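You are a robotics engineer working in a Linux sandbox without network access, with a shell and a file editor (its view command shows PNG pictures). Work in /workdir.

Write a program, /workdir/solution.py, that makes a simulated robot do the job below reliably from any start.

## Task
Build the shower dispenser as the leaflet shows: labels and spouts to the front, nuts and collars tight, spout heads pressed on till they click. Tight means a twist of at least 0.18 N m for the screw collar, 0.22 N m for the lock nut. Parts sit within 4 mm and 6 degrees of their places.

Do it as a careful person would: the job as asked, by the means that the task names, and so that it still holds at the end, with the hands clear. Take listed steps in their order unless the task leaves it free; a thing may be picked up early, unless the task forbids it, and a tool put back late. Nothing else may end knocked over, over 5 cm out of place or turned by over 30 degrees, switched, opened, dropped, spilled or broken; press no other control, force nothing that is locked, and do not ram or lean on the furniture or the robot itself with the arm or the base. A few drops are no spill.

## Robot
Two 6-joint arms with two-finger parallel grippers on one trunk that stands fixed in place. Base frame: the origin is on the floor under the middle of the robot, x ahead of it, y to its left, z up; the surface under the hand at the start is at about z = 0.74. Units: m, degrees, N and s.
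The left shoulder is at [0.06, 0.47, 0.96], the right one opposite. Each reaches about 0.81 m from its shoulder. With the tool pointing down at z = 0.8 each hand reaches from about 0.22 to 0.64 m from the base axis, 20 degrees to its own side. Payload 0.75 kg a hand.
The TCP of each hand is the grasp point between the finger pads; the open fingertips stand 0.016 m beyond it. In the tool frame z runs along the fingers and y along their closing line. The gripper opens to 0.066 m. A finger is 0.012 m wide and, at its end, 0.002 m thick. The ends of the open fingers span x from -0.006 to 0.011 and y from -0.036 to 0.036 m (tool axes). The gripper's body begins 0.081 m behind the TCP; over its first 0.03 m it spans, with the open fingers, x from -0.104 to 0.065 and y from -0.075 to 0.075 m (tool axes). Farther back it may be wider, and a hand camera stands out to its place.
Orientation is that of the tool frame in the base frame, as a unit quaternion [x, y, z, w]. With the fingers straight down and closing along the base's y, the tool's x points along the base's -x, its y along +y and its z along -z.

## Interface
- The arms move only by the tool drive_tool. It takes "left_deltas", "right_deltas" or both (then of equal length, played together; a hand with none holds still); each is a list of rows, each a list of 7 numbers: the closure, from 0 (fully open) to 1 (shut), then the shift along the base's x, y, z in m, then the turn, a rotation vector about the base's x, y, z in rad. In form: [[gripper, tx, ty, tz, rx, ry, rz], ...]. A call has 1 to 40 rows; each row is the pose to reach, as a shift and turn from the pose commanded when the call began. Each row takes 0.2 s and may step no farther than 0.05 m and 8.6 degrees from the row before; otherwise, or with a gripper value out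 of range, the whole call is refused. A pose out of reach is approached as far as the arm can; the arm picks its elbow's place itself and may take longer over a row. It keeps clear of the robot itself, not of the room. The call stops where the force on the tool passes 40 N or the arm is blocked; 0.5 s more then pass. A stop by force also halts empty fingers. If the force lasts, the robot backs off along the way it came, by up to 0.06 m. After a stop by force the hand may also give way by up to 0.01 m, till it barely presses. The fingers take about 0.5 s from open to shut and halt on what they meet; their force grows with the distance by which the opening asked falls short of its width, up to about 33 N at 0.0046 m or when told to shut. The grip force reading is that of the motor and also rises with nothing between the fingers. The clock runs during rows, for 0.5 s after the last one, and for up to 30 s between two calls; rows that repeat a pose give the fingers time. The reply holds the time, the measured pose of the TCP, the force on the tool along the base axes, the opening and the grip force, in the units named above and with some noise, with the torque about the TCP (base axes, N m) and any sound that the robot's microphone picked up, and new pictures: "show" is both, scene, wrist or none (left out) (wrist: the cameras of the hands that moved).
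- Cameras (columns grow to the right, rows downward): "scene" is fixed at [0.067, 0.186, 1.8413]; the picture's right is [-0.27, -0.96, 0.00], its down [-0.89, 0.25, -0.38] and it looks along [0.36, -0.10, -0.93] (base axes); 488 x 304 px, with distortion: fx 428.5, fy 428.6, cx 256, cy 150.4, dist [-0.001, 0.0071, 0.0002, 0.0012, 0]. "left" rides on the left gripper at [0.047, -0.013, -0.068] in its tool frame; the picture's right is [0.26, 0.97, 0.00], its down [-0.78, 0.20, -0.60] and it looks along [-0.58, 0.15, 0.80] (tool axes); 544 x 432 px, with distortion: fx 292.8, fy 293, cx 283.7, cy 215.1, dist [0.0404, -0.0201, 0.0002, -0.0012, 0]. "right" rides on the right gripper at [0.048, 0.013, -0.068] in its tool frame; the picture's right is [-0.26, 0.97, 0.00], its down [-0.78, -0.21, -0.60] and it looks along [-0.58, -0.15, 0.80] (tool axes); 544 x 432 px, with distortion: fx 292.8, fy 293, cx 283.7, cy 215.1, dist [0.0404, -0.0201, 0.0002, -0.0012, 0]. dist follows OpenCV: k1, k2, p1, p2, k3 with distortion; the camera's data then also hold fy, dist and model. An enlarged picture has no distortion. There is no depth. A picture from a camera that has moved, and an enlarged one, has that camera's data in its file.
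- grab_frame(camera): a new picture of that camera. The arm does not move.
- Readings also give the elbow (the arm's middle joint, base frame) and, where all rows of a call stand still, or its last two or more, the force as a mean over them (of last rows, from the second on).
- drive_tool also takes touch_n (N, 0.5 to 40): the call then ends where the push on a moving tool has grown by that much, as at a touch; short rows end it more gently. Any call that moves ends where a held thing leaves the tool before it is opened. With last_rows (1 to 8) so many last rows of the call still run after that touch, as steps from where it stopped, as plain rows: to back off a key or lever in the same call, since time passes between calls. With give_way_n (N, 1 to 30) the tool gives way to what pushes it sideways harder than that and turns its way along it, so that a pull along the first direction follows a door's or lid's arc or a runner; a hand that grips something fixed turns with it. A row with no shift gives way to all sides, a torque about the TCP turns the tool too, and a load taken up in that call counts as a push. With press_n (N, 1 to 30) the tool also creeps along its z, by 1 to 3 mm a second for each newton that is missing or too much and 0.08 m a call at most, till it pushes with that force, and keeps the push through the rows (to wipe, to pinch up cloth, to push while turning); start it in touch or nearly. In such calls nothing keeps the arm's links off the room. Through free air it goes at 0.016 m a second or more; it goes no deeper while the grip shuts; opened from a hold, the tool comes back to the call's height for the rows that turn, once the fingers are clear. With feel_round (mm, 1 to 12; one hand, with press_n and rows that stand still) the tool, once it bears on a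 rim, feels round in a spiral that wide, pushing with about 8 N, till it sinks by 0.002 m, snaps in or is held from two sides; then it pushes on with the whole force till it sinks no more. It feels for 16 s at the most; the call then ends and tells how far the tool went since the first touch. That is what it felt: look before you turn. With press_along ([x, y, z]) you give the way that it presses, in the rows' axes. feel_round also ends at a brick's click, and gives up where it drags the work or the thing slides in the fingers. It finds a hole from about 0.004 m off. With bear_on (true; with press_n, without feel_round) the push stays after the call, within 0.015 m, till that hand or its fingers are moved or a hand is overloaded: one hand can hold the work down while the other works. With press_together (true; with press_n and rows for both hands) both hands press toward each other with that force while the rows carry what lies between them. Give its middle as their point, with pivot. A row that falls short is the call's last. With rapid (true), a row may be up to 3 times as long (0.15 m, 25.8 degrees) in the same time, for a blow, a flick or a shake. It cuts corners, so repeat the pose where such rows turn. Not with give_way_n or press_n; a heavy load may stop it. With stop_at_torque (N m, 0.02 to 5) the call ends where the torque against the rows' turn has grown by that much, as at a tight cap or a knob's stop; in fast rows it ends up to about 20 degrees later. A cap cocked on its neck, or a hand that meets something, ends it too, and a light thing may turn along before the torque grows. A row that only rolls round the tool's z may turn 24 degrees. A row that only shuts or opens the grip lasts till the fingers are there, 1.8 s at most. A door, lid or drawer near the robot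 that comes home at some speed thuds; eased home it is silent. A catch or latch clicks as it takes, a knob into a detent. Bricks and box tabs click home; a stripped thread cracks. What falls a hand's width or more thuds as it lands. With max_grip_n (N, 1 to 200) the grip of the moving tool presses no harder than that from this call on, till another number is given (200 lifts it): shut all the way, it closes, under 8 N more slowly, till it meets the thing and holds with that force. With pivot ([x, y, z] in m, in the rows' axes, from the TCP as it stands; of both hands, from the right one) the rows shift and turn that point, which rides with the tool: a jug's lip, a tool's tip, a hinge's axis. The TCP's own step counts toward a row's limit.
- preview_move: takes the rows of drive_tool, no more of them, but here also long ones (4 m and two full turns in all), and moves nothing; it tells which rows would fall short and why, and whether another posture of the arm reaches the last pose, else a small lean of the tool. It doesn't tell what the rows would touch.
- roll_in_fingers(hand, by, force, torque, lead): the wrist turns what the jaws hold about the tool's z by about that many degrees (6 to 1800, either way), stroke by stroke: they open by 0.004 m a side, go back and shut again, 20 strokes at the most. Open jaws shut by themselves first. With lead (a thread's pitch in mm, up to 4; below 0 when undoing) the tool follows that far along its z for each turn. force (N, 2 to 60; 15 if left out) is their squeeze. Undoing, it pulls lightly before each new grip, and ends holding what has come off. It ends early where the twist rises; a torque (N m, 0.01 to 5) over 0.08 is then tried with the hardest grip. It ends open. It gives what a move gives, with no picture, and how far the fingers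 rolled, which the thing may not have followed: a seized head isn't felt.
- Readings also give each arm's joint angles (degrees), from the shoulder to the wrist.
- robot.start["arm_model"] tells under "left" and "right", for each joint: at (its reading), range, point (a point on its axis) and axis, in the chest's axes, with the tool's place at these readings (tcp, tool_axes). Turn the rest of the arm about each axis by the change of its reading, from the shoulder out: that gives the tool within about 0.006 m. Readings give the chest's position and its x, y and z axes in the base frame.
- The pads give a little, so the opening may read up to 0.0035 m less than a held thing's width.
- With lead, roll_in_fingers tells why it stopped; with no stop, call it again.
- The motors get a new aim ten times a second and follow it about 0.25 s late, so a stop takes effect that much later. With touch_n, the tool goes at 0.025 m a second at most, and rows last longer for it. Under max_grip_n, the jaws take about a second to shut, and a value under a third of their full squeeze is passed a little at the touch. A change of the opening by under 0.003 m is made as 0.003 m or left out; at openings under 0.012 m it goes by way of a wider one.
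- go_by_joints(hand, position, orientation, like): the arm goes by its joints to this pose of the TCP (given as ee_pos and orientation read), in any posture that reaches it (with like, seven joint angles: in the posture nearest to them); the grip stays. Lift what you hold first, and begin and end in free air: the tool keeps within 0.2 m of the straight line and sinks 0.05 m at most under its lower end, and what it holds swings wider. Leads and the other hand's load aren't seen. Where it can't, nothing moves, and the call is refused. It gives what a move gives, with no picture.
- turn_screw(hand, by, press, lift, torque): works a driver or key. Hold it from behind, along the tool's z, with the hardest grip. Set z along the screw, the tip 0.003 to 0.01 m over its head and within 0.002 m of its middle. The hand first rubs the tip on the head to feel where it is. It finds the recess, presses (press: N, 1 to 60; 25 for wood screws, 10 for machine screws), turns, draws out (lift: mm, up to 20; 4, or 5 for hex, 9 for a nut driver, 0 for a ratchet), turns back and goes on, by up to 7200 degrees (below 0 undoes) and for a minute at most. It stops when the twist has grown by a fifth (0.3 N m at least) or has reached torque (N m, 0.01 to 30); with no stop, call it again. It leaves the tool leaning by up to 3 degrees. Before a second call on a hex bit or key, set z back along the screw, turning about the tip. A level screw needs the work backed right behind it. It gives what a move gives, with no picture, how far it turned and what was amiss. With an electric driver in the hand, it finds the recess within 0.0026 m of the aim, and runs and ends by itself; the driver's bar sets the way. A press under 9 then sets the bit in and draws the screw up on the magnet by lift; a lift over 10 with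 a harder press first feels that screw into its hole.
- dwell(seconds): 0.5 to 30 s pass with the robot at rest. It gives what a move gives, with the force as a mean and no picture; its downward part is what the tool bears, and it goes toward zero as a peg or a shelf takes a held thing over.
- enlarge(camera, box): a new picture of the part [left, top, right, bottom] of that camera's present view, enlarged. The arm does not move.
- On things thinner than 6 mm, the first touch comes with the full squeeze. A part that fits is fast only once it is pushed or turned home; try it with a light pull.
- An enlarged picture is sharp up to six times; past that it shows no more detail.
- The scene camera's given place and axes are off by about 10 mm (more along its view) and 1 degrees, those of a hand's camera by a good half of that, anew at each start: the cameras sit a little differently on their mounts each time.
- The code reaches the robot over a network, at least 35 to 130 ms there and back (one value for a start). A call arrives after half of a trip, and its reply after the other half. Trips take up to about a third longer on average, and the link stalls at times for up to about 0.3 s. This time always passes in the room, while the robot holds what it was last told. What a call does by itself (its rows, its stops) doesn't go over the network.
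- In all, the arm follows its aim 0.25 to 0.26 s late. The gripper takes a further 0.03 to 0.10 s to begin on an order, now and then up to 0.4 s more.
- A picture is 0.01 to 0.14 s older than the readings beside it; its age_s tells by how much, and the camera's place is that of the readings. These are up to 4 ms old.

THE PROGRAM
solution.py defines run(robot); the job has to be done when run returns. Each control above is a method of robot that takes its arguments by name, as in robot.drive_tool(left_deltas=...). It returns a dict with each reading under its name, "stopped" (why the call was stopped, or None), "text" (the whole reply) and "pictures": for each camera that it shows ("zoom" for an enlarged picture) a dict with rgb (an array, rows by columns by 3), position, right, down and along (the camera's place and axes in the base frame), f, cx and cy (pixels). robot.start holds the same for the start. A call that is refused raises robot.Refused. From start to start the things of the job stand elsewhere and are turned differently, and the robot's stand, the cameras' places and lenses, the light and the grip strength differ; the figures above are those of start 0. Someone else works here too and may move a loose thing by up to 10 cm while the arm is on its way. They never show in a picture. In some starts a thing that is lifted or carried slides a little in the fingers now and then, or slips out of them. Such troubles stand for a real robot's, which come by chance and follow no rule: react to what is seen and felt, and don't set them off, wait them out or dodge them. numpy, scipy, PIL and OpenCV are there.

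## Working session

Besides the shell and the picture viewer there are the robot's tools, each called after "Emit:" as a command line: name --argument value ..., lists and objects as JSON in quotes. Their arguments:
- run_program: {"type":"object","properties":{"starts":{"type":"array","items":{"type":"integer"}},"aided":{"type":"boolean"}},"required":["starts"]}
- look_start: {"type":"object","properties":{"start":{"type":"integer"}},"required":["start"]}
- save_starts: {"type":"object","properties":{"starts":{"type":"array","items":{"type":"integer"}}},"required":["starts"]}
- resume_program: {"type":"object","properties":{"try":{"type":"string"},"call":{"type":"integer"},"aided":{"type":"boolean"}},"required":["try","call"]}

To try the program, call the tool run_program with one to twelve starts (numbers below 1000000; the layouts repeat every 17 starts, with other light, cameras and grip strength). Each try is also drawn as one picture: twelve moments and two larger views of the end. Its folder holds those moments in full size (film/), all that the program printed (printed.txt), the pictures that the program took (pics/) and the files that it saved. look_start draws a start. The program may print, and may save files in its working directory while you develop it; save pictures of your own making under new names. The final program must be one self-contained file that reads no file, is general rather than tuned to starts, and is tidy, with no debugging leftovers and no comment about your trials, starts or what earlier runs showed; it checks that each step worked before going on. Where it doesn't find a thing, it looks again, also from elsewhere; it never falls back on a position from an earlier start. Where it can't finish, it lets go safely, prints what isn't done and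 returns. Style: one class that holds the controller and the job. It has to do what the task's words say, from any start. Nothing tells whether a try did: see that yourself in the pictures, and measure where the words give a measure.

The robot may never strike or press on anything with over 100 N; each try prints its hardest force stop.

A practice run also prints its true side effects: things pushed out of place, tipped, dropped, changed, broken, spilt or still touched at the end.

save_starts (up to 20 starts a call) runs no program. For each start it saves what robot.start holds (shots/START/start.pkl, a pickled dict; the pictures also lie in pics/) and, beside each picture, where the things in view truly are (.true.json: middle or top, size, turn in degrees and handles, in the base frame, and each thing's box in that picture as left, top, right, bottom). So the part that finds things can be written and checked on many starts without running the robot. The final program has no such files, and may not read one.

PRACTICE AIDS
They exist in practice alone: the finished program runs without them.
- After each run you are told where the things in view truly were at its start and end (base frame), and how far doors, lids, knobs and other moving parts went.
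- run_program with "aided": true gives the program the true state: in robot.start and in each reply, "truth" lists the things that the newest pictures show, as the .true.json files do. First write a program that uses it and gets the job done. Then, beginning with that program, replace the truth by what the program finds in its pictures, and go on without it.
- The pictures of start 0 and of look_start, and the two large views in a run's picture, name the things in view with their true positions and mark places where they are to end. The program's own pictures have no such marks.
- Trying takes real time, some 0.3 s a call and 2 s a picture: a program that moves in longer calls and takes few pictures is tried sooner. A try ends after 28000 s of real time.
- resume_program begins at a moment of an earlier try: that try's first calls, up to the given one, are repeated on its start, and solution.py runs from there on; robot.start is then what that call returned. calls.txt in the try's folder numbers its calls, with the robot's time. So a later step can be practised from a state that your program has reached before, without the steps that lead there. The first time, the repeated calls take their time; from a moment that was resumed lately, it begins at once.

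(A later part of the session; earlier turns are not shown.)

```bash
cd /workdir && cat src/e_arm.py src/h_ctrl.py
```

```text
# ---------------------------------------------------------------- the arms

UPPER_ARM, FOREARM, ELBOW_OFFSET, TOOL_LENGTH = 0.3, 0.3, 0.05955, 0.1997
SIDE = {"left": 1, "right": -1}
JOINT_LOW = np.array([-170, -100, 16, -170, -100, -170]) * DEG
JOINT_HIGH = np.array([170, 66, 172, 170, 121, 170]) * DEG
JOINT_PLAY = np.array([[0.28, 0.22, 0.15, 0.1, 0.08, 0.15], [0, 0.06, 0.055, 0, 0, 0]]) * DEG
JOINT_SAG = np.array([[0, 0.21, 0, 0, 0, 0], [0, 0.13, 0.13, 0.5, 0.4, 0]]) * DEG
STIFFNESS = np.array([60, 200, 190, 15, 37, 10])
SINKING_FRICTION = np.array([1.0, 0.8])
LEARNING = np.array([0.3, 0.35, 0.3, 0.2, 0.25, 0.15])
ERROR_SPREAD = np.r_[[3 * DEG] * 6, np.array([0.01, 0.2, 0.3, 0.7, 0.7, 0.01]) * DEG, [0.4 * MM] * 3, [0.3 * DEG] * 3]


def shoulder_of(hand):
    return np.array([0.06, SIDE[hand] * 0.47, 0.96])


def chain(hand, joints):
    """The elbow, the wrist, the tool's pose and the six joint axes."""
    s = -SIDE[hand]
    upper = turn_z(s * joints[0]) @ turn_y(joints[1])
    fore = upper @ turn_y(joints[2])
    rolled = fore @ turn_z(s * joints[3])
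    tool = rolled @ turn_y(joints[4]) @ turn_z(s * joints[5])
    elbow = shoulder_of(hand) + upper @ (ELBOW_OFFSET, 0, UPPER_ARM)
    wrist = elbow + FOREARM * fore[:, 2]
    axes = np.array([s * UP, upper[:, 1], upper[:, 1], s * fore[:, 2], rolled[:, 1], s * tool[:, 2]])
    return elbow, wrist, frame(wrist + TOOL_LENGTH * tool[:, 2], tool), axes


def forward(hand, joints):
    return chain(hand, joints)[2]


def backward(hand, pose, like=None):
    """The joint angles for a pose, elbow up; None where the wrist cannot get there."""
    s = -SIDE[hand]
    wrist = pose[:3, 3] - TOOL_LENGTH * pose[:3, 2] - shoulder_of(hand)
    upper, lean = np.hypot(UPPER_ARM, ELBOW_OFFSET), np.arctan2(ELBOW_OFFSET, UPPER_ARM)
    cosine = (wrist @ wrist - upper ** 2 - FOREARM ** 2) / (2 * upper * FOREARM)
    if abs(cosine) > 1:
        return None
    bend, azimuth = np.arccos(cosine), np.arctan2(wrist[1], wrist[0])
    lift = (np.arctan2(np.hypot(*wrist[:2]), wrist[2])
            - np.arctan2(FOREARM * np.sin(bend), upper + FOREARM * np.cos(bend)))
    rest = (turn_z(azimuth) @ turn_y(lift + bend)).T @ pose[:3, :3]
    joints = np.array([s * azimuth, lift - lean, bend + lean, s * np.arctan2(rest[1, 2], rest[0, 2]),
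                       np.arccos(np.clip(rest[2, 2], -1, 1)), s * np.arctan2(rest[2, 1], -rest[2, 0])])
    if like is not None:
        joints[5] = like[5] + wrap(joints[5] - like[5])
    return joints


def jacobian(hand, joints, point=None):
    """How a point on the tool shifts and turns with each joint, in the base's axes."""
    elbow, wrist, tool, axes = chain(hand, joints)
    pivots = np.array([shoulder_of(hand)] * 2 + [elbow] + [wrist] * 3)
    return np.r_[np.cross(axes, (tool[:3, 3] if point is None else point) - pivots).T, axes.T]


def weight_torques(hand, joints):
    """Roughly what the arm's own weight asks of each joint, in N m."""
    elbow, wrist, tool, axes = chain(hand, joints)
    pivots = np.array([shoulder_of(hand)] * 2 + [elbow] + [wrist] * 3)
    levers = 0.9 * (apply(tool, (-0.012, 0, -0.115)) - pivots)
    levers[:3] += 0.8 * ((elbow + wrist) / 2 - pivots[:3])
    levers[:2] += 0.8 * (elbow - pivots[:2]) / 2
    return 9.81 * (levers[:, 0] * axes[:, 1] - levers[:, 1] * axes[:, 0])


def slackness(hand, joints):
    """How far each joint sags below its aim, and by how much friction lets it stop short."""
    weight = weight_torques(hand, joints)
    return JOINT_SAG[0] + JOINT_SAG[1] * weight, JOINT_PLAY[0] + JOINT_PLAY[1] * abs(weight)


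def joint_errors(hand, joints, errors):
    """How far the true joints stand from their readings: fixed offsets and bending under weight."""
    return errors[:6] + errors[6:12] * weight_torques(hand, joints)


def within_limits(joints):
    return joints is not None and bool(np.all((joints > JOINT_LOW) & (joints < JOINT_HIGH))) and joints[4] > 12 * DEG


def read_joints(reply, hand):
    """The six joint angles, refined by the tool's place, which is read more finely."""
    angles = np.array(reply[hand + "_joint angles"]) * DEG
    joints = np.r_[angles[:2], angles[3:]]
    slopes = np.r_[jacobian(hand, joints)[:3] / (0.1 * MM), np.eye(6) / (0.03 * DEG)]
    misses = np.r_[reply[hand + "_ee_pos"] - forward(hand, joints)[:3, 3], np.zeros(6)] / (0.1 * MM)
    return joints + np.linalg.lstsq(slopes, misses, rcond=None)[0]


def tool_axes(yaw=0.0, lean=0.0, toward=0.0):
    """The tool pointing down, turned by yaw, then leaned so that its tip swings toward an azimuth."""
    return turn(lean * np.array([np.sin(toward), -np.cos(toward), 0])) @ turn_z(yaw) @ np.diag([-1.0, 1, -1])


def joint_path(hand, start, end, step=0.034, count=1):
    """Joint angles along the way from start to end, near enough to each other to be rows."""
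    poses = [forward(hand, start + (end - start) * share) for share in np.linspace(0, 1, 9)]
    gaps = np.array([gap(*pair) for pair in zip(poses, poses[1:])])
    shift, swing = (8 * np.linalg.norm(part, axis=1).max() for part in (gaps[:, :3], gaps[:, 3:]))
    count = int(np.ceil(max(count, shift / step, swing / (3.2 * step))))
    return [start + (end - start) * (index + 1) / count for index in range(count)]
# ---------------------------------------------------------------- the controller and the job

class Setback(Exception):
    """A step did not work out."""


class DispenserJob:
    """Drives the two arms, keeps track of where things are, and builds the dispenser."""

    def __init__(self, robot):
        self.robot = robot
        self.reply, self.joints = None, {}
        self.loads = {hand: None for hand in HANDS}
        self.note(robot.start)
        self.aims = {hand: self.joints[hand] - slackness(hand, self.joints[hand])[0] for hand in HANDS}
        self.closures = {hand: 0.0 for hand in HANDS}
        self.errors = {hand: np.zeros(len(ERROR_SPREAD)) for hand in HANDS}
        self.mounts = {}
        for hand in HANDS:
            picture = robot.start["pictures"][hand]
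            camera = frame(picture["position"], np.c_[picture["right"], picture["down"], picture["along"]])
            self.mounts[hand] = inverse(forward(hand, self.joints[hand])) @ camera
        self.base = None
        self.sightings = []
        self.things = [thing("table", TABLE_TOP, flat(0, 0)), thing("platform", PLATFORM, flat(0, 0))]
        self.random = np.random.default_rng(0)

    # ------------------------------------------------------------ where the hands are

    def note(self, reply):
        if "left_ee_pos" in reply:
            self.reply = reply
            self.joints = {hand: read_joints(reply, hand) for hand in HANDS}
            for hand, load in self.loads.items():
                if load:
                    load.part.pose = self.tool(hand) @ load.hold
        return reply

    def true_joints(self, hand, joints):
        return joints + joint_errors(hand, joints, self.errors[hand])

    def tool(self, hand, joints=None):
        """The tool's true pose at these readings."""
        return forward(hand, self.true_joints(hand, self.joints[hand] if joints is None else joints))

    def opening(self, hand):
        return self.reply[hand + "_gripper_width"]

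    def mount(self, hand):
        return self.mounts[hand] @ nudge(self.errors[hand][12:])

    def joints_for(self, hand, pose, like=None):
        """The readings at which the tool truly has this pose; None if it is out of reach."""
        joints = backward(hand, pose, like)
        if joints is None:
            return None
        joints = joints - joint_errors(hand, joints, self.errors[hand])
        return joints if within_limits(joints) else None

    # ------------------------------------------------------------ moving

    def aims_along(self, hand, path, lead):
        """Aims, a row apart, that lead the joints along a path, each ahead of its joint by the friction's play."""
        aims, last = [self.aims[hand]], self.joints[hand]
        for joints in path:
            sag, play = slackness(hand, joints)
            way, rest = np.where(abs(lead) > 0.2 * DEG, lead, joints - last), joints - sag + lead
            moved = abs(way) > 0.04 * DEG
            aim = np.where(moved, rest + np.sign(way) * play, np.clip(aims[-1], rest - play, rest + play))
            last = np.where(moved, joints, last)
            aims += joint_path(hand, aims[-1], aim, 0.042)
        return aims

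    def drive(self, paths, free=True, lead=0.0, **options):
        """Follow paths of joint readings; free says that the hands end up touching nothing."""
        aims = {hand: self.aims_along(hand, path, lead) for hand, path in paths.items()}
        length = max(len(each) for each in aims.values())
        for first in range(0, length - 1, 40):
            for hand, each in aims.items():
                poses = [forward(hand, aim) for aim in (each + each[-1:] * (length - len(each)))[first:first + 41]]
                options[hand + "_deltas"] = [
                    [self.closures[hand], *(pose - poses[0])[:3, 3].tolist(), *rotvec(pose @ inverse(poses[0])).tolist()]
                    for pose in poses[1:]]
            reply = self.note(self.robot.drive_tool(**options))
            if reply["stopped"]:
                break
        for hand, path in paths.items():
            sag, play = slackness(hand, self.joints[hand])
            aim = aims[hand][-1] + free * LEARNING * (self.joints[hand] - path[-1])
            play = 0 if reply["stopped"] else play + 0.5 * DEG if free else np.pi
            self.aims[hand] = np.clip(aim, self.joints[hand] - sag - play, self.joints[hand] - sag + play)
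        return reply

    def push(self, hand):
        """How hard the hand bears down, by what the shoulder and the elbow feel beyond their friction."""
        joints = self.joints[hand]
        felt = np.r_[self.reply[hand + "_ft_force"], self.reply[hand + "_moment"]]
        torques = felt @ jacobian(hand, joints, chain(hand, joints)[1])
        levers = np.maximum(-jacobian(hand, joints)[2, 1:3], 0.15)
        return float(((-torques[1:3] - SINKING_FRICTION) / levers).max())

    def swing(self, goals, **options):
        """Move one or both hands by their joints to these readings."""
        count = max(len(joint_path(hand, self.joints[hand], goal)) for hand, goal in goals.items())
        return self.drive({hand: joint_path(hand, self.joints[hand], goal, count=count) + [goal]
                           for hand, goal in goals.items()}, **options)

    def set_fingers(self, openings, **options):
        for hand, opening in openings.items():
            self.closures[hand] = float(np.clip(1 - opening / FULL_OPENING, 0, 1))
        return self.drive({hand: [self.joints[hand]] * 3 for hand in openings}, free=False, **options)

    # ------------------------------------------------------------ looking

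    def look(self, hand, box=None):
        """A picture from this hand's camera, or an enlarged part of it."""
        if box is None:
            picture = self.note(self.robot.grab_frame(camera=hand))["pictures"][hand]
        else:
            picture = self.robot.enlarge(camera=hand, box=[int(side) for side in box])["pictures"]["zoom"]
        return self.locate_view(make_view(picture, hand, self.joints[hand], self.opening(hand)))

    def locate_view(self, view):
        view.camera = self.tool(view.hand, view.joints) @ self.mount(view.hand)
        mask_fingers(view, self.mounts[view.hand])
        return view

    def viewpoint(self, hand, point, axes, distance, slope=(-0.02, -0.42)):
        """The pose with these axes from which the camera shows a point at this distance and slope."""
        spot = apply(self.mount(hand), unit(np.r_[slope, 1.0]) * distance)
        return frame(point - axes @ spot, axes)

    # ------------------------------------------------------------ calibration

    def sight_base(self, view, spread, guess=None):
        """Fit the base in a picture; a good fit is kept for the calibration."""
        guess = self.base if guess is None else guess
        eye = view.camera[:3, 3]
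        fit = fit_edges([(view, lambda values: visible_edges(BASE, guess @ nudge(values), eye),
                          lambda values: inverse(view.camera) @ guess @ nudge(values))], spread, 200)
        if fit.share < 0.45 or fit.count < 250:
            return None
        seen = inverse(view.camera) @ guess @ nudge(fit.values)
        covariance = 30 * np.linalg.inv(fit.information) + np.diag(np.r_[[0.2 * MM] * 3, [0.05 * DEG] * 3] ** 2)
        pose = view.camera @ seen
        slopes = np.kron(np.eye(2), pose[:3, :3].T) @ jacobian(view.hand, view.joints, pose[:3, 3])
        covariance += slopes @ slopes.T * (0.1 * DEG) ** 2
        self.sightings.append(SimpleNamespace(hand=view.hand, joints=view.joints, seen=seen,
                                              weights=np.linalg.cholesky(np.linalg.inv(covariance)).T))
        return pose

    def calibrate(self):
        """Find the base's place and the arms' errors that explain all sightings of the base."""
        size = len(ERROR_SPREAD)
        prior = np.r_[np.zeros(3), np.tile(ERROR_SPREAD ** -2.0, 2)]
        for _ in range(6):
            information = np.diag(prior + 1e-6)
            push = -prior * np.r_[np.zeros(3), self.errors["left"], self.errors["right"]]
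            for sighting in self.sightings:
                hand, joints = sighting.hand, sighting.joints
                pose = self.tool(hand, joints) @ self.mount(hand) @ sighting.seen
                local = np.kron(np.eye(2), pose[:3, :3].T)
                by_joint = local @ jacobian(hand, joints + self.errors[hand][:6], pose[:3, 3])
                slopes = np.zeros((6, len(prior)))
                slopes[:, :3] = -local[:, [0, 1, 5]]
                first = 3 + size * HANDS.index(hand)
                slopes[:, first:first + size] = np.c_[by_joint, by_joint * weight_torques(hand, joints),
                                                      carry_over(inverse(sighting.seen))]
                slopes, miss = sighting.weights @ slopes, sighting.weights @ gap(pose, self.base)
                trust = (1 + miss @ miss / 25) ** -0.5
                information += trust * slopes.T @ slopes
                push += trust * miss @ slopes
            step = np.linalg.solve(information, push)
            self.base = flat(*(self.base[:2, 3] + step[:2]), yaw_of(self.base) + step[2])
            for hand, change in zip(HANDS, step[3:].reshape(2, size)):
                self.errors[hand] = self.errors[hand] + change

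    def find_mounts(self):
        """Find where the cameras truly sit on the grippers."""
        self.swing({hand: self.joints_for(hand, frame((0.5, SIDE[hand] * 0.5, 1.08), tool_axes())) for hand in HANDS})
        views = []
        for opening in (0.034, 0.05, FULL_OPENING):
            self.set_fingers({hand: opening for hand in HANDS})
            views += [self.look(hand) for hand in HANDS]
        for hand in HANDS:
            self.mounts[hand], _ = find_mount([view for view in views if view.hand == hand], self.mounts[hand])

    def park_joints(self, hand):
        return self.joints_for(hand, frame((0.3, SIDE[hand] * 0.47, 1.08), tool_axes()))

    def first_sight(self, hand):
        """Look for the base from above the table's middle until a picture shows it well."""
        side = SIDE[hand]
        wide = np.r_[8 * MM, 8 * MM, 12 * MM, 2.5 * DEG, 2.5 * DEG, 2 * DEG]
        spots = [(0.45, 0.0), (0.45, 0.1 * side), (0.5, -0.08 * side), (0.4, 0.2 * side), (0.55, 0.1 * side)]
        if self.base is not None:
            spots.insert(0, apply(self.base, (-0.035, 0, 0))[:2])
        for _ in range(8):
            spot = np.r_[spots.pop(0), TABLE]
            spots.append(spot[:2] + (0.02, 0.03 * side))
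            poses = [self.viewpoint(hand, spot, tool_axes(-side * 12 * DEG, lean * DEG, -side * 60 * DEG), 0.38)
                     for lean in range(0, 60, 5)]
            goals = [self.joints_for(hand, pose) for pose in poses]
            self.swing({hand: next(goal for goal in goals if goal is not None and goal[2] > 30 * DEG)})
            view = self.look(hand)
            score, guess = rough_base(view)
            if score < 0.5:
                continue
            pose = self.sight_base(view, wide, guess) if score > 1.0 else None
            if pose is not None:
                self.base = flat(*pose[:2, 3], yaw_of(pose)) if self.base is None else self.base
                self.calibrate()
                return
            spots.insert(0, apply(guess, (-0.035, 0, 0))[:2])
        raise RuntimeError("the dispenser's base was not found")


    def stays_high(self, hand, joints):
        """Whether the arm clears anything that can stand on the table or lean behind the base."""
        balls = arm_balls(hand, self.true_joints(hand, joints), FULL_OPENING)
        return (balls[:, 2] - balls[:, 3]).min() > TABLE + 0.185 and clearances(balls, self.things).min() > 0.02

    def study_base(self, hand):
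        """Look at the base from many postures and learn the arm's errors from it."""
        sighted = 0
        for _ in range(20000):
            spot = apply(self.base, (-0.03, self.random.uniform(-0.05, 0.1) * SIDE[hand], 0.02))
            heading = np.arctan2(*(spot - shoulder_of(hand))[1::-1])
            yaw, lean, toward = self.random.uniform((-110, 0, -50), (110, 50, 50)) * DEG
            pose = self.viewpoint(hand, spot, tool_axes(heading + yaw, lean, heading + toward), self.random.uniform(0.2, 0.36))
            goal = self.joints_for(hand, pose)
            if goal is None or goal[2] < 28 * DEG or pose[2, 3] > 1.12 or not self.stays_high(hand, goal):
                continue
            if not all(self.stays_high(hand, joints) for joints in joint_path(hand, self.joints[hand], goal)):
                continue
            self.swing({hand: goal})
            if self.sight_base(self.look(hand), np.r_[[4 * MM] * 3, [1 * DEG] * 3]) is not None:
                sighted += 1
                self.calibrate()
            if sighted == 18:
                return
        raise Setback("the %s camera does not see the base well enough" % hand)

    def survey(self):
        """Pictures of the whole table from above."""
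        views = []
        for x, y in ((0.29, 0.48), (0.5, 0.5), (0.48, 0.26), (0.29, 0.26)):
            self.swing({hand: self.joints_for(hand, frame((x, SIDE[hand] * y, 1.08), tool_axes())) for hand in HANDS})
            views += [self.look(hand) for hand in HANDS]
        for hand in HANDS:
            self.swing({each: self.park_joints(each) for each in HANDS})
            side = SIDE[hand]
            for pose in (frame((0.24, 0.36 * side, 1.06), tool_axes(170 * DEG * side)),
                         frame((0.29, 0.04 * side, 1.08), tool_axes()),
                         frame((0.45, 0.02 * side, 1.05), tool_axes(0, 20 * DEG, -45 * DEG * side)))[1:]:
                self.swing({hand: self.joints_for(hand, pose)})
                views.append(self.look(hand))
        self.swing({each: self.park_joints(each) for each in HANDS})
        return views
```

```bash
cd /workdir && cat src/i_move.py src/j_work.py src/k_screw.py
```

```text
    # ------------------------------------------------------------ finding a way

    def obstacles(self, hand):
        load = self.loads[hand]
        return [one for one in self.things if not load or one is not load.part]

    def room(self, hand, joints):
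        """The least room that the arm and its load have at these readings."""
        balls, load = arm_balls(hand, self.true_joints(hand, joints), self.opening(hand)), self.loads[hand]
        if load:
            balls = np.r_[balls, shape_balls(load.part.shape, self.tool(hand, joints) @ load.hold)]
        return clearances(balls, self.obstacles(hand)).min()

    def stretch(self, hand, start, end):
        """Readings from start to end; a load stays upright on the way. None where that cannot be."""
        if not self.loads[hand]:
            return joint_path(hand, start, end)
        first, last = self.tool(hand, start), self.tool(hand, end)
        wrists = [apply(pose, (0, 0, -TOOL_LENGTH)) for pose in (first, last)]
        yaw = yaw_of(last @ inverse(first))
        rest = rotvec(turn_z(-yaw) @ (last @ inverse(first))[:3, :3])
        for swing in (yaw, yaw - np.sign(yaw) * 2 * np.pi):
            count = 1 + int(max(norm(wrists[1] - wrists[0]) + 0.15 * abs(swing), 0.3 * (abs(swing) + norm(rest))) / 0.028)
            path = [start]
            for share in np.arange(1, count + 1) / count:
                axes = turn_z(share * swing) @ turn(share * rest) @ first[:3, :3]
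                wrist = wrists[0] + share * (wrists[1] - wrists[0])
                joints = self.joints_for(hand, frame(wrist + TOOL_LENGTH * axes[:, 2], axes), path[-1])
                if joints is None or abs(joints - path[-1]).max() > 20 * DEG:
                    break
                path.append(joints)
            if len(path) > count and abs(path[-1] - end).max() < 2 * DEG:
                return path[1:-1] + [end]
        return None

    def lifted(self, hand, joints, height, aside=(0, 0, 0), yaw=0.0):
        """The readings with the tool raised to a height, drawn toward the shoulder where it must be."""
        pose = self.tool(hand, joints)
        pose = frame(pose[:3, 3] + aside + max(0.0, height - pose[2, 3]) * UP, turn_z(yaw) @ pose[:3, :3])
        inward = unit((shoulder_of(hand) - pose[:3, 3]) * (1, 1, 0))
        for pull in np.arange(0, 0.2, 0.01):
            found = self.joints_for(hand, shifted(pose, pull * inward), joints)
            if found is not None and found[2] > 24 * DEG:
                return found
        return None

    def route(self, hand, goal):
        """A path of readings to the goal that keeps clear of everything."""
        start = self.joints[hand]
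        ends = [(self.tool(hand, joints), self.room(hand, joints)) for joints in (start, goal)]

        def is_clear(joints):
            pose = self.tool(hand, joints)
            aways = [(norm((pose - end)[:3, 3]) + 0.05 * norm((pose - end)[:3, :3]), room) for end, room in ends]
            return self.room(hand, joints) > min([0.02] + [room - 2 * MM + 0.12 * away for away, room in aways])

        def detours():
            yield []
            for height in np.arange(min(end[2, 3] for end, _ in ends) + 0.04, 1.16, 0.04):
                yield [self.lifted(hand, joints, height) for joints in (start, goal)]
            for _ in range(300):
                height, aside = self.random.uniform(0.9, 1.2), self.random.normal(0, (0.07, 0.1, 0))
                middle = self.lifted(hand, (start, goal)[self.random.integers(2)], height, aside, self.random.normal())
                raised = [self.lifted(hand, joints, self.random.uniform(height - 0.15, height)) for joints in (start, goal)]
                yield [raised[0], middle, raised[1]]

        for stops in detours():
            if any(stop is None for stop in stops) or not all(is_clear(stop) for stop in stops):
                continue
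            corners = [start] + stops + [goal]
            pieces = [self.stretch(hand, *pair) for pair in zip(corners, corners[1:])]
            if None in pieces:
                continue
            path = [joints for piece in pieces for joints in piece + piece[-1:]]
            if all(is_clear(joints) and is_clear((joints + before) / 2) for before, joints in zip([start] + path, path)):
                return path
        raise Setback("no clear way for the %s arm" % hand)

    def travel(self, hand, goal):
        """Go round everything to a pose or to joint readings."""
        goal = self.joints_for(hand, goal) if goal.ndim == 2 else goal
        if goal is None:
            raise Setback("out of the %s arm's reach" % hand)
        if self.drive({hand: self.route(hand, goal)})["stopped"]:
            raise Setback("the %s arm was stopped on its way" % hand)

    def line_to(self, hand, pose, step, start=None):
        """Readings along a straight line to a pose."""
        joints = self.joints[hand] if start is None else start
        first = self.tool(hand, joints)
        move = gap(first, pose)
        count, path = 1 + int(max(norm(move[:3]), 0.3 * norm(move[3:])) / step), []
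        for share in np.arange(1, count + 1) / count:
            joints = self.joints_for(hand, first @ nudge(share * move), joints)
            if joints is None:
                raise Setback("out of the %s arm's reach" % hand)
            path.append(joints)
        return path

    def glide(self, hand, pose, step=0.015, **options):
        path = self.line_to(hand, pose, step)
        return self.drive({hand: path + path[-1:]}, **options)

    def steady(self, hand, pose, point, tolerance, tries=4):
        """Go to a pose again until a point of the tool stands over its place within the tolerance."""
        for _ in range(tries):
            miss = apply(self.tool(hand), point) - apply(pose, point)
            if norm(miss * (1, 1, 0.6)) < tolerance:
                break
            self.glide(hand, pose)

    def park(self, hand):
        if abs(self.joints[hand] - self.park_joints(hand)).max() > 5 * DEG:
            self.travel(hand, self.park_joints(hand))

    # ------------------------------------------------------------ choosing grasps

    def grasp_options(self, part, place, slack, keys=None, quick=False):
        """The cost, the best azimuth and the opening of every grasp that a hand can make on the part at this place."""
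        sort, options = part.sort, {}
        near = [one for one in self.things if one is not part
                and distances(one.shape, apply(inverse(one.pose), place.pose[None, :3, 3]))[0] < 0.33]
        near.append(thing(part.name, part.shape, place.pose))
        for hand, (index, way) in itertools.product(HANDS, enumerate(sort.grips)):
            for lean, azimuth in itertools.product(way.leans, way.azimuths):
                key = (hand, index, lean, azimuth % sort.period)
                if keys is not None and key not in keys:
                    continue
                pose = place.pose @ grasp_pose(way, azimuth, lean)
                cost, bound = way.cost + (lean / 45) ** 2, options.get(key, (np.inf,))[0]
                steps = []
                for shift in ((place.depth + HOVER) * UP, 0, -0.03 * pose[:3, 2], -STAND_OFF * pose[:3, 2]):
                    steps.append(self.joints_for(hand, shifted(pose, shift), steps[0] if steps else None))
                    cost += strain(steps[-1]) / 3
                    if cost >= bound:
                        break
                for joints in steps:
                    if not quick and cost < bound:
                        balls = arm_balls(hand, self.true_joints(hand, joints), gape(way, slack))
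                        cost += crowding(balls, near) / 2
                if cost < bound:
                    options[key] = (cost, azimuth, gape(way, slack))
        return options

    def table_rests(self, part):
        """Free places on the table where a part can be set down for another grasp."""
        others = [one for one in self.things if one is not part and one.name != "table"]
        rests = []
        for _ in range(1500):
            x, y = self.base[:2, 3] + self.random.uniform((-0.22, -0.42), (0.1, 0.42))
            pose = flat(x, y, self.random.uniform(-np.pi, np.pi))
            if x > 0.22 and clearances(shape_balls(part.shape, pose), others).min() > 0.02:
                rests.append(berth(pose))
        return rests[:160]

    def plan_leg(self, part, goal, rests=None):
        """The next carry that brings a part toward its goal: straight there, or to a rest on the way."""
        def best_leg(starts, ends, place):
            legs = [SimpleNamespace(cost=starts[key][0] + ends[key][0], hand=key[0], way=part.sort.grips[key[1]],
                                    lean=key[2], azimuth=starts[key][1], gape=starts[key][2],
                                    end_azimuth=ends[key][1], span=ends[key][-1], place=place)
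                    for key in starts if key in ends]
            return min(legs, key=lambda leg: leg.cost, default=SimpleNamespace(cost=np.inf))

        def relay(rest, quick):
            options = self.grasp_options(part, rest, WIDE_SLACK, starts.keys() | ends.keys(), quick)
            leg = best_leg(starts, options, rest)
            leg.cost += RELAY_COST + min(best_leg(options, ends, goal).cost,
                                         40 + 50 * norm((rest.pose - goal.pose)[:2, 3]))
            return leg

        starts = self.grasp_options(part, part, WIDE_SLACK)
        for key, (cost, *rest) in self.grasp_options(part, part, NARROW_SLACK).items():
            starts.setdefault(key, (cost + 2, *rest))
        ends = self.stroke_options(part, goal) if part.sort.thread else self.grasp_options(part, goal, NARROW_SLACK)
        legs = [best_leg(starts, ends, goal)]
        if starts and ends and legs[0].cost > RELAY_COST + 2:
            rests = self.table_rests(part) if rests is None else rests
            legs += [relay(rest, False) for rest in sorted(rests, key=lambda rest: relay(rest, True).cost)[:12]]
        leg = min(legs, key=lambda leg: leg.cost)
        if leg.cost == np.inf:
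            raise Setback("no grasp found for the %s" % part.name)
        return leg
    # ------------------------------------------------------------ following parts in pictures

    def fit_thing(self, views, one, spread, about=None, guesses=60):
        """Fit a thing's edges; it may shift and turn about a frame, by default its own, with this spread."""
        about = one.pose if about is None else about
        inner = inverse(about) @ one.pose
        others = [(other.shape, other.pose) for other in self.things
                  if other is not one and other.name not in ("table", "leaflet")
                  and norm((other.pose - one.pose)[:2, 3]) < 0.3]

        def pose(values):
            return about @ nudge(values) @ inner

        fit = fit_edges([(view, lambda values, view=view: visible_edges(one.shape, pose(values), view.camera[:3, 3], others),
                          lambda values, view=view: inverse(view.camera) @ pose(values)) for view in views],
                        spread, guesses)
        fit.pose = pose(fit.values)
        return fit

    def see_resting(self, hand, part, spread=4 * MM):
        """Look at a part that stands upright and note its pose; says whether it was seen."""
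        turns = 0.01 * DEG if part.sort.period < 90 else spread / (0.03 + part.shape.high[1])
        fit = self.fit_thing([self.look(hand)], part, [spread, spread, 0.7 * MM, 0.2 * DEG, 0.2 * DEG, turns])
        if fit.share < 0.3:
            return False
        part.pose = flat(*fit.pose[:2, 3], yaw_of(fit.pose), fit.pose[2, 3])
        return True

    def see_load(self, hand):
        """Look how the part sits in the fingers."""
        load = self.loads[hand]
        if self.opening(hand) < load.width - 1.5 * MM:
            raise Setback("the %s slipped out" % load.part.name)
        view = self.look(hand)
        fit = self.fit_thing([view], load.part, [2 * MM, 0.7 * MM, 2 * MM, 1.5 * DEG, 3 * DEG, 1.5 * DEG],
                             self.tool(hand) @ frame(load.way.pads), 100)
        if fit.share > 0.3:
            load.part.pose, load.hold = fit.pose, inverse(self.tool(hand)) @ fit.pose

    # ------------------------------------------------------------ picking and placing

    def pick(self, part, leg):
        hand, grasp = leg.hand, grasp_pose(leg.way, leg.azimuth, leg.lean)
        self.set_fingers({hand: leg.gape})
        self.travel(hand, part.pose @ grasp @ frame((0, 0, -STAND_OFF)))
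        if not self.see_resting(hand, part):
            raise Setback("the %s is not where it was" % part.name)
        pose = part.pose @ grasp
        self.glide(hand, pose @ frame((0, 0, -0.025)))
        self.glide(hand, pose, 8 * MM)
        self.steady(hand, pose, leg.way.pads, 1.2 * MM, 2)
        self.set_fingers({hand: 0})
        width = self.opening(hand)
        if not max(0.4 * MM, leg.way.width - 5 * MM) < width < leg.way.width + 2.5 * MM:
            self.set_fingers({hand: leg.gape})
            self.glide(hand, pose @ frame((0, 0, -STAND_OFF)))
            raise Setback("the fingers missed the %s" % part.name)
        hold = inverse(self.tool(hand)) @ part.pose
        hold[1, 3] = inverse(grasp)[1, 3]
        self.loads[hand] = SimpleNamespace(part=part, hold=hold, way=leg.way, width=width)
        self.glide(hand, shifted(pose, (part.depth + HOVER) * UP), 8 * MM)
        self.see_load(hand)

    def tool_for(self, hand, pose, height=0.0, aside=(0, 0)):
        """The tool's pose that puts the load at a pose, or so far above and beside it."""
        return shifted(pose, np.r_[aside, height]) @ inverse(self.loads[hand].hold)

    def insert(self, hand, pose, depth):
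        """Lower the load to its seat; where it sticks on the way, lift it a little and try beside."""
        load = self.loads[hand]
        aside, clear = np.zeros(2), depth + 3 * MM
        for attempt in range(14):
            self.glide(hand, self.tool_for(hand, pose, clear, aside), 6 * MM)
            self.steady(hand, self.tool_for(hand, pose, clear, aside), load.hold[:3, 3], 0.6 * MM, 3)
            height = aim = clear
            while aim > -12 * MM:
                aim = min(max(height - 10 * MM, -3 * MM), aim - 2 * MM)
                self.glide(hand, self.tool_for(hand, pose, aim, aside), 3 * MM, free=False)
                height = (load.part.pose - pose)[2, 3]
                if height < min(2 * MM, depth / 2 + 1 * MM):
                    return
                if self.push(hand) > 2.5:
                    break
            clear = height + 2.5 * MM
            aside = 0.6 * MM * np.sqrt(attempt + 1) * turn_z(2.4 * attempt)[:2, 0]
        raise Setback("the %s does not go into its place" % load.part.name)

    def let_go(self, hand):
        load, self.loads[hand] = self.loads[hand], None
        self.set_fingers({hand: gape(load.way, NARROW_SLACK)})
        self.glide(hand, self.tool(hand) @ frame((0, 0, -0.03)), 8 * MM)
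        self.glide(hand, self.tool(hand) @ frame((0, 0, 0.03 - STAND_OFF)))

    def carry(self, part, leg):
        hand, place = leg.hand, leg.place
        self.park(HANDS[1 - HANDS.index(hand)])
        self.pick(part, leg)
        pose = place.pose @ frame(axes=turn_z((leg.end_azimuth - leg.azimuth) * DEG))
        self.travel(hand, self.tool_for(hand, pose, place.depth + HOVER))
        self.see_load(hand)
        self.insert(hand, pose, place.depth)
        self.let_go(hand)
        part.pose, part.depth = pose, place.depth
        self.see_resting(hand, part, 2 * MM)
        return gap(pose, part.pose)
    # ------------------------------------------------------------ screwing

    def stroke_options(self, part, place):
        """For each hand and lean, the best arc to turn a part through at this place: cost, start, opening, span."""
        way, options = part.sort.grips[0], {}
        opening = gape(way, NARROW_SLACK)
        near = [one for one in self.things if one is not part] + [thing(part.name, part.shape, place.pose)]
        azimuths = range(360, -180, -15)
        for hand, lean in itertools.product(HANDS, LEANS):
            rolls, costs = [], []
            for azimuth in azimuths[:24]:
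                pose = place.pose @ grasp_pose(way, azimuth, lean)
                joints = self.joints_for(hand, pose)
                cost = (strain(joints) + strain(self.joints_for(hand, shifted(pose, (place.depth + HOVER) * UP)))) / 2
                if cost < np.inf:
                    cost += crowding(arm_balls(hand, self.true_joints(hand, joints), opening), near) / 2
                costs.append(cost)
                rolls.append(0 if joints is None else joints[5])
            for first, steps in itertools.product(range(24), range(3, 11)):
                arc = np.arange(first, first + steps + 1) % 24
                cost = np.take(costs, arc).mean() + (lean / 45) ** 2 + 16 / steps
                smooth = abs(np.diff(np.take(rolls, arc))).max() < 60 * DEG
                if smooth and cost < options.get((hand, 0, lean, 0), (np.inf,))[0]:
                    options[hand, 0, lean, 0] = (cost, azimuths[first], opening, 15 * steps)
        return options

    def twist(self, hand, pose, grasp, start, end, **options):
        """Turn the hand about a part's axis, in degrees; gives the wrist's torque against tightening."""
        path = [self.joints[hand]]
        for azimuth in np.linspace(start, end, 2 + int(abs(end - start) / 6.5))[1:]:
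            path.append(self.joints_for(hand, pose @ frame(axes=turn_z(azimuth * DEG)) @ grasp, path[-1]))
            if path[-1] is None:
                raise Setback("out of the %s arm's reach" % hand)
        reply = self.drive({hand: path[1:] + path[-1:]}, free=self.closures[hand] < 1, **options)
        axis = self.tool(hand)[:3, 2]
        return np.dot(reply[hand + "_moment"], axis) / axis[2]

    def tighten(self, part, seat, hand, lean, start, span):
        """Turn a part that sits on its thread down, stroke by stroke, till the wrist feels it tight."""
        sort, way = part.sort, part.sort.grips[0]
        grasp = grasp_pose(way, 0, lean)
        idle, best, seated, turned = [], 0.0, False, 0.0
        while turned < 1.6 * sort.thread.turns * 360 + 720:
            pose = shifted(seat, sort.thread.rise * max(0.0, 1 - turned / 360 / sort.thread.turns) * UP)
            self.steady(hand, pose @ grasp_pose(way, start, lean), way.pads, (0.8 if seated else 2) * MM, 3)
            self.set_fingers({hand: 0}, max_grip_n=200 if seated else 16)
            if self.opening(hand) < way.width - 6 * MM:
                raise Setback("the fingers missed the %s" % part.name)
            if seated:
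                twists = []
                for azimuth in range(start, start - min(span, 60), -4):
                    twists.append(self.twist(hand, pose, grasp, azimuth, azimuth - 4) - np.median(idle or [0.2]))
                    if twists[-1] > sort.thread.aim or self.opening(hand) < way.width - 6 * MM:
                        break
                print("   tight", np.round(twists, 2))
                azimuth, seated = azimuth - 4, max(twists) > 0.12
                tight, best = max(twists) > sort.thread.aim or min(best, max(twists)) > sort.thread.enough, max(twists)
            else:
                torque = self.twist(hand, pose, grasp, start, start - span, stop_at_torque=0.12)
                azimuth = start - span + wrap(yaw_of(inverse(pose) @ self.tool(hand) @ inverse(grasp)) / DEG - start + span, 360)
                seated, tight = bool(self.reply["stopped"]), False
                idle += [] if seated else [torque]
                print("   run", round(start - azimuth), round(torque, 2), self.opening(hand), self.reply["stopped"])
            turned += start - azimuth
            self.set_fingers({hand: gape(way, NARROW_SLACK)}, max_grip_n=200)
            if tight:
                return best
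            self.twist(hand, pose, grasp, azimuth, start)
        raise Setback("the %s does not come tight" % part.name)
```

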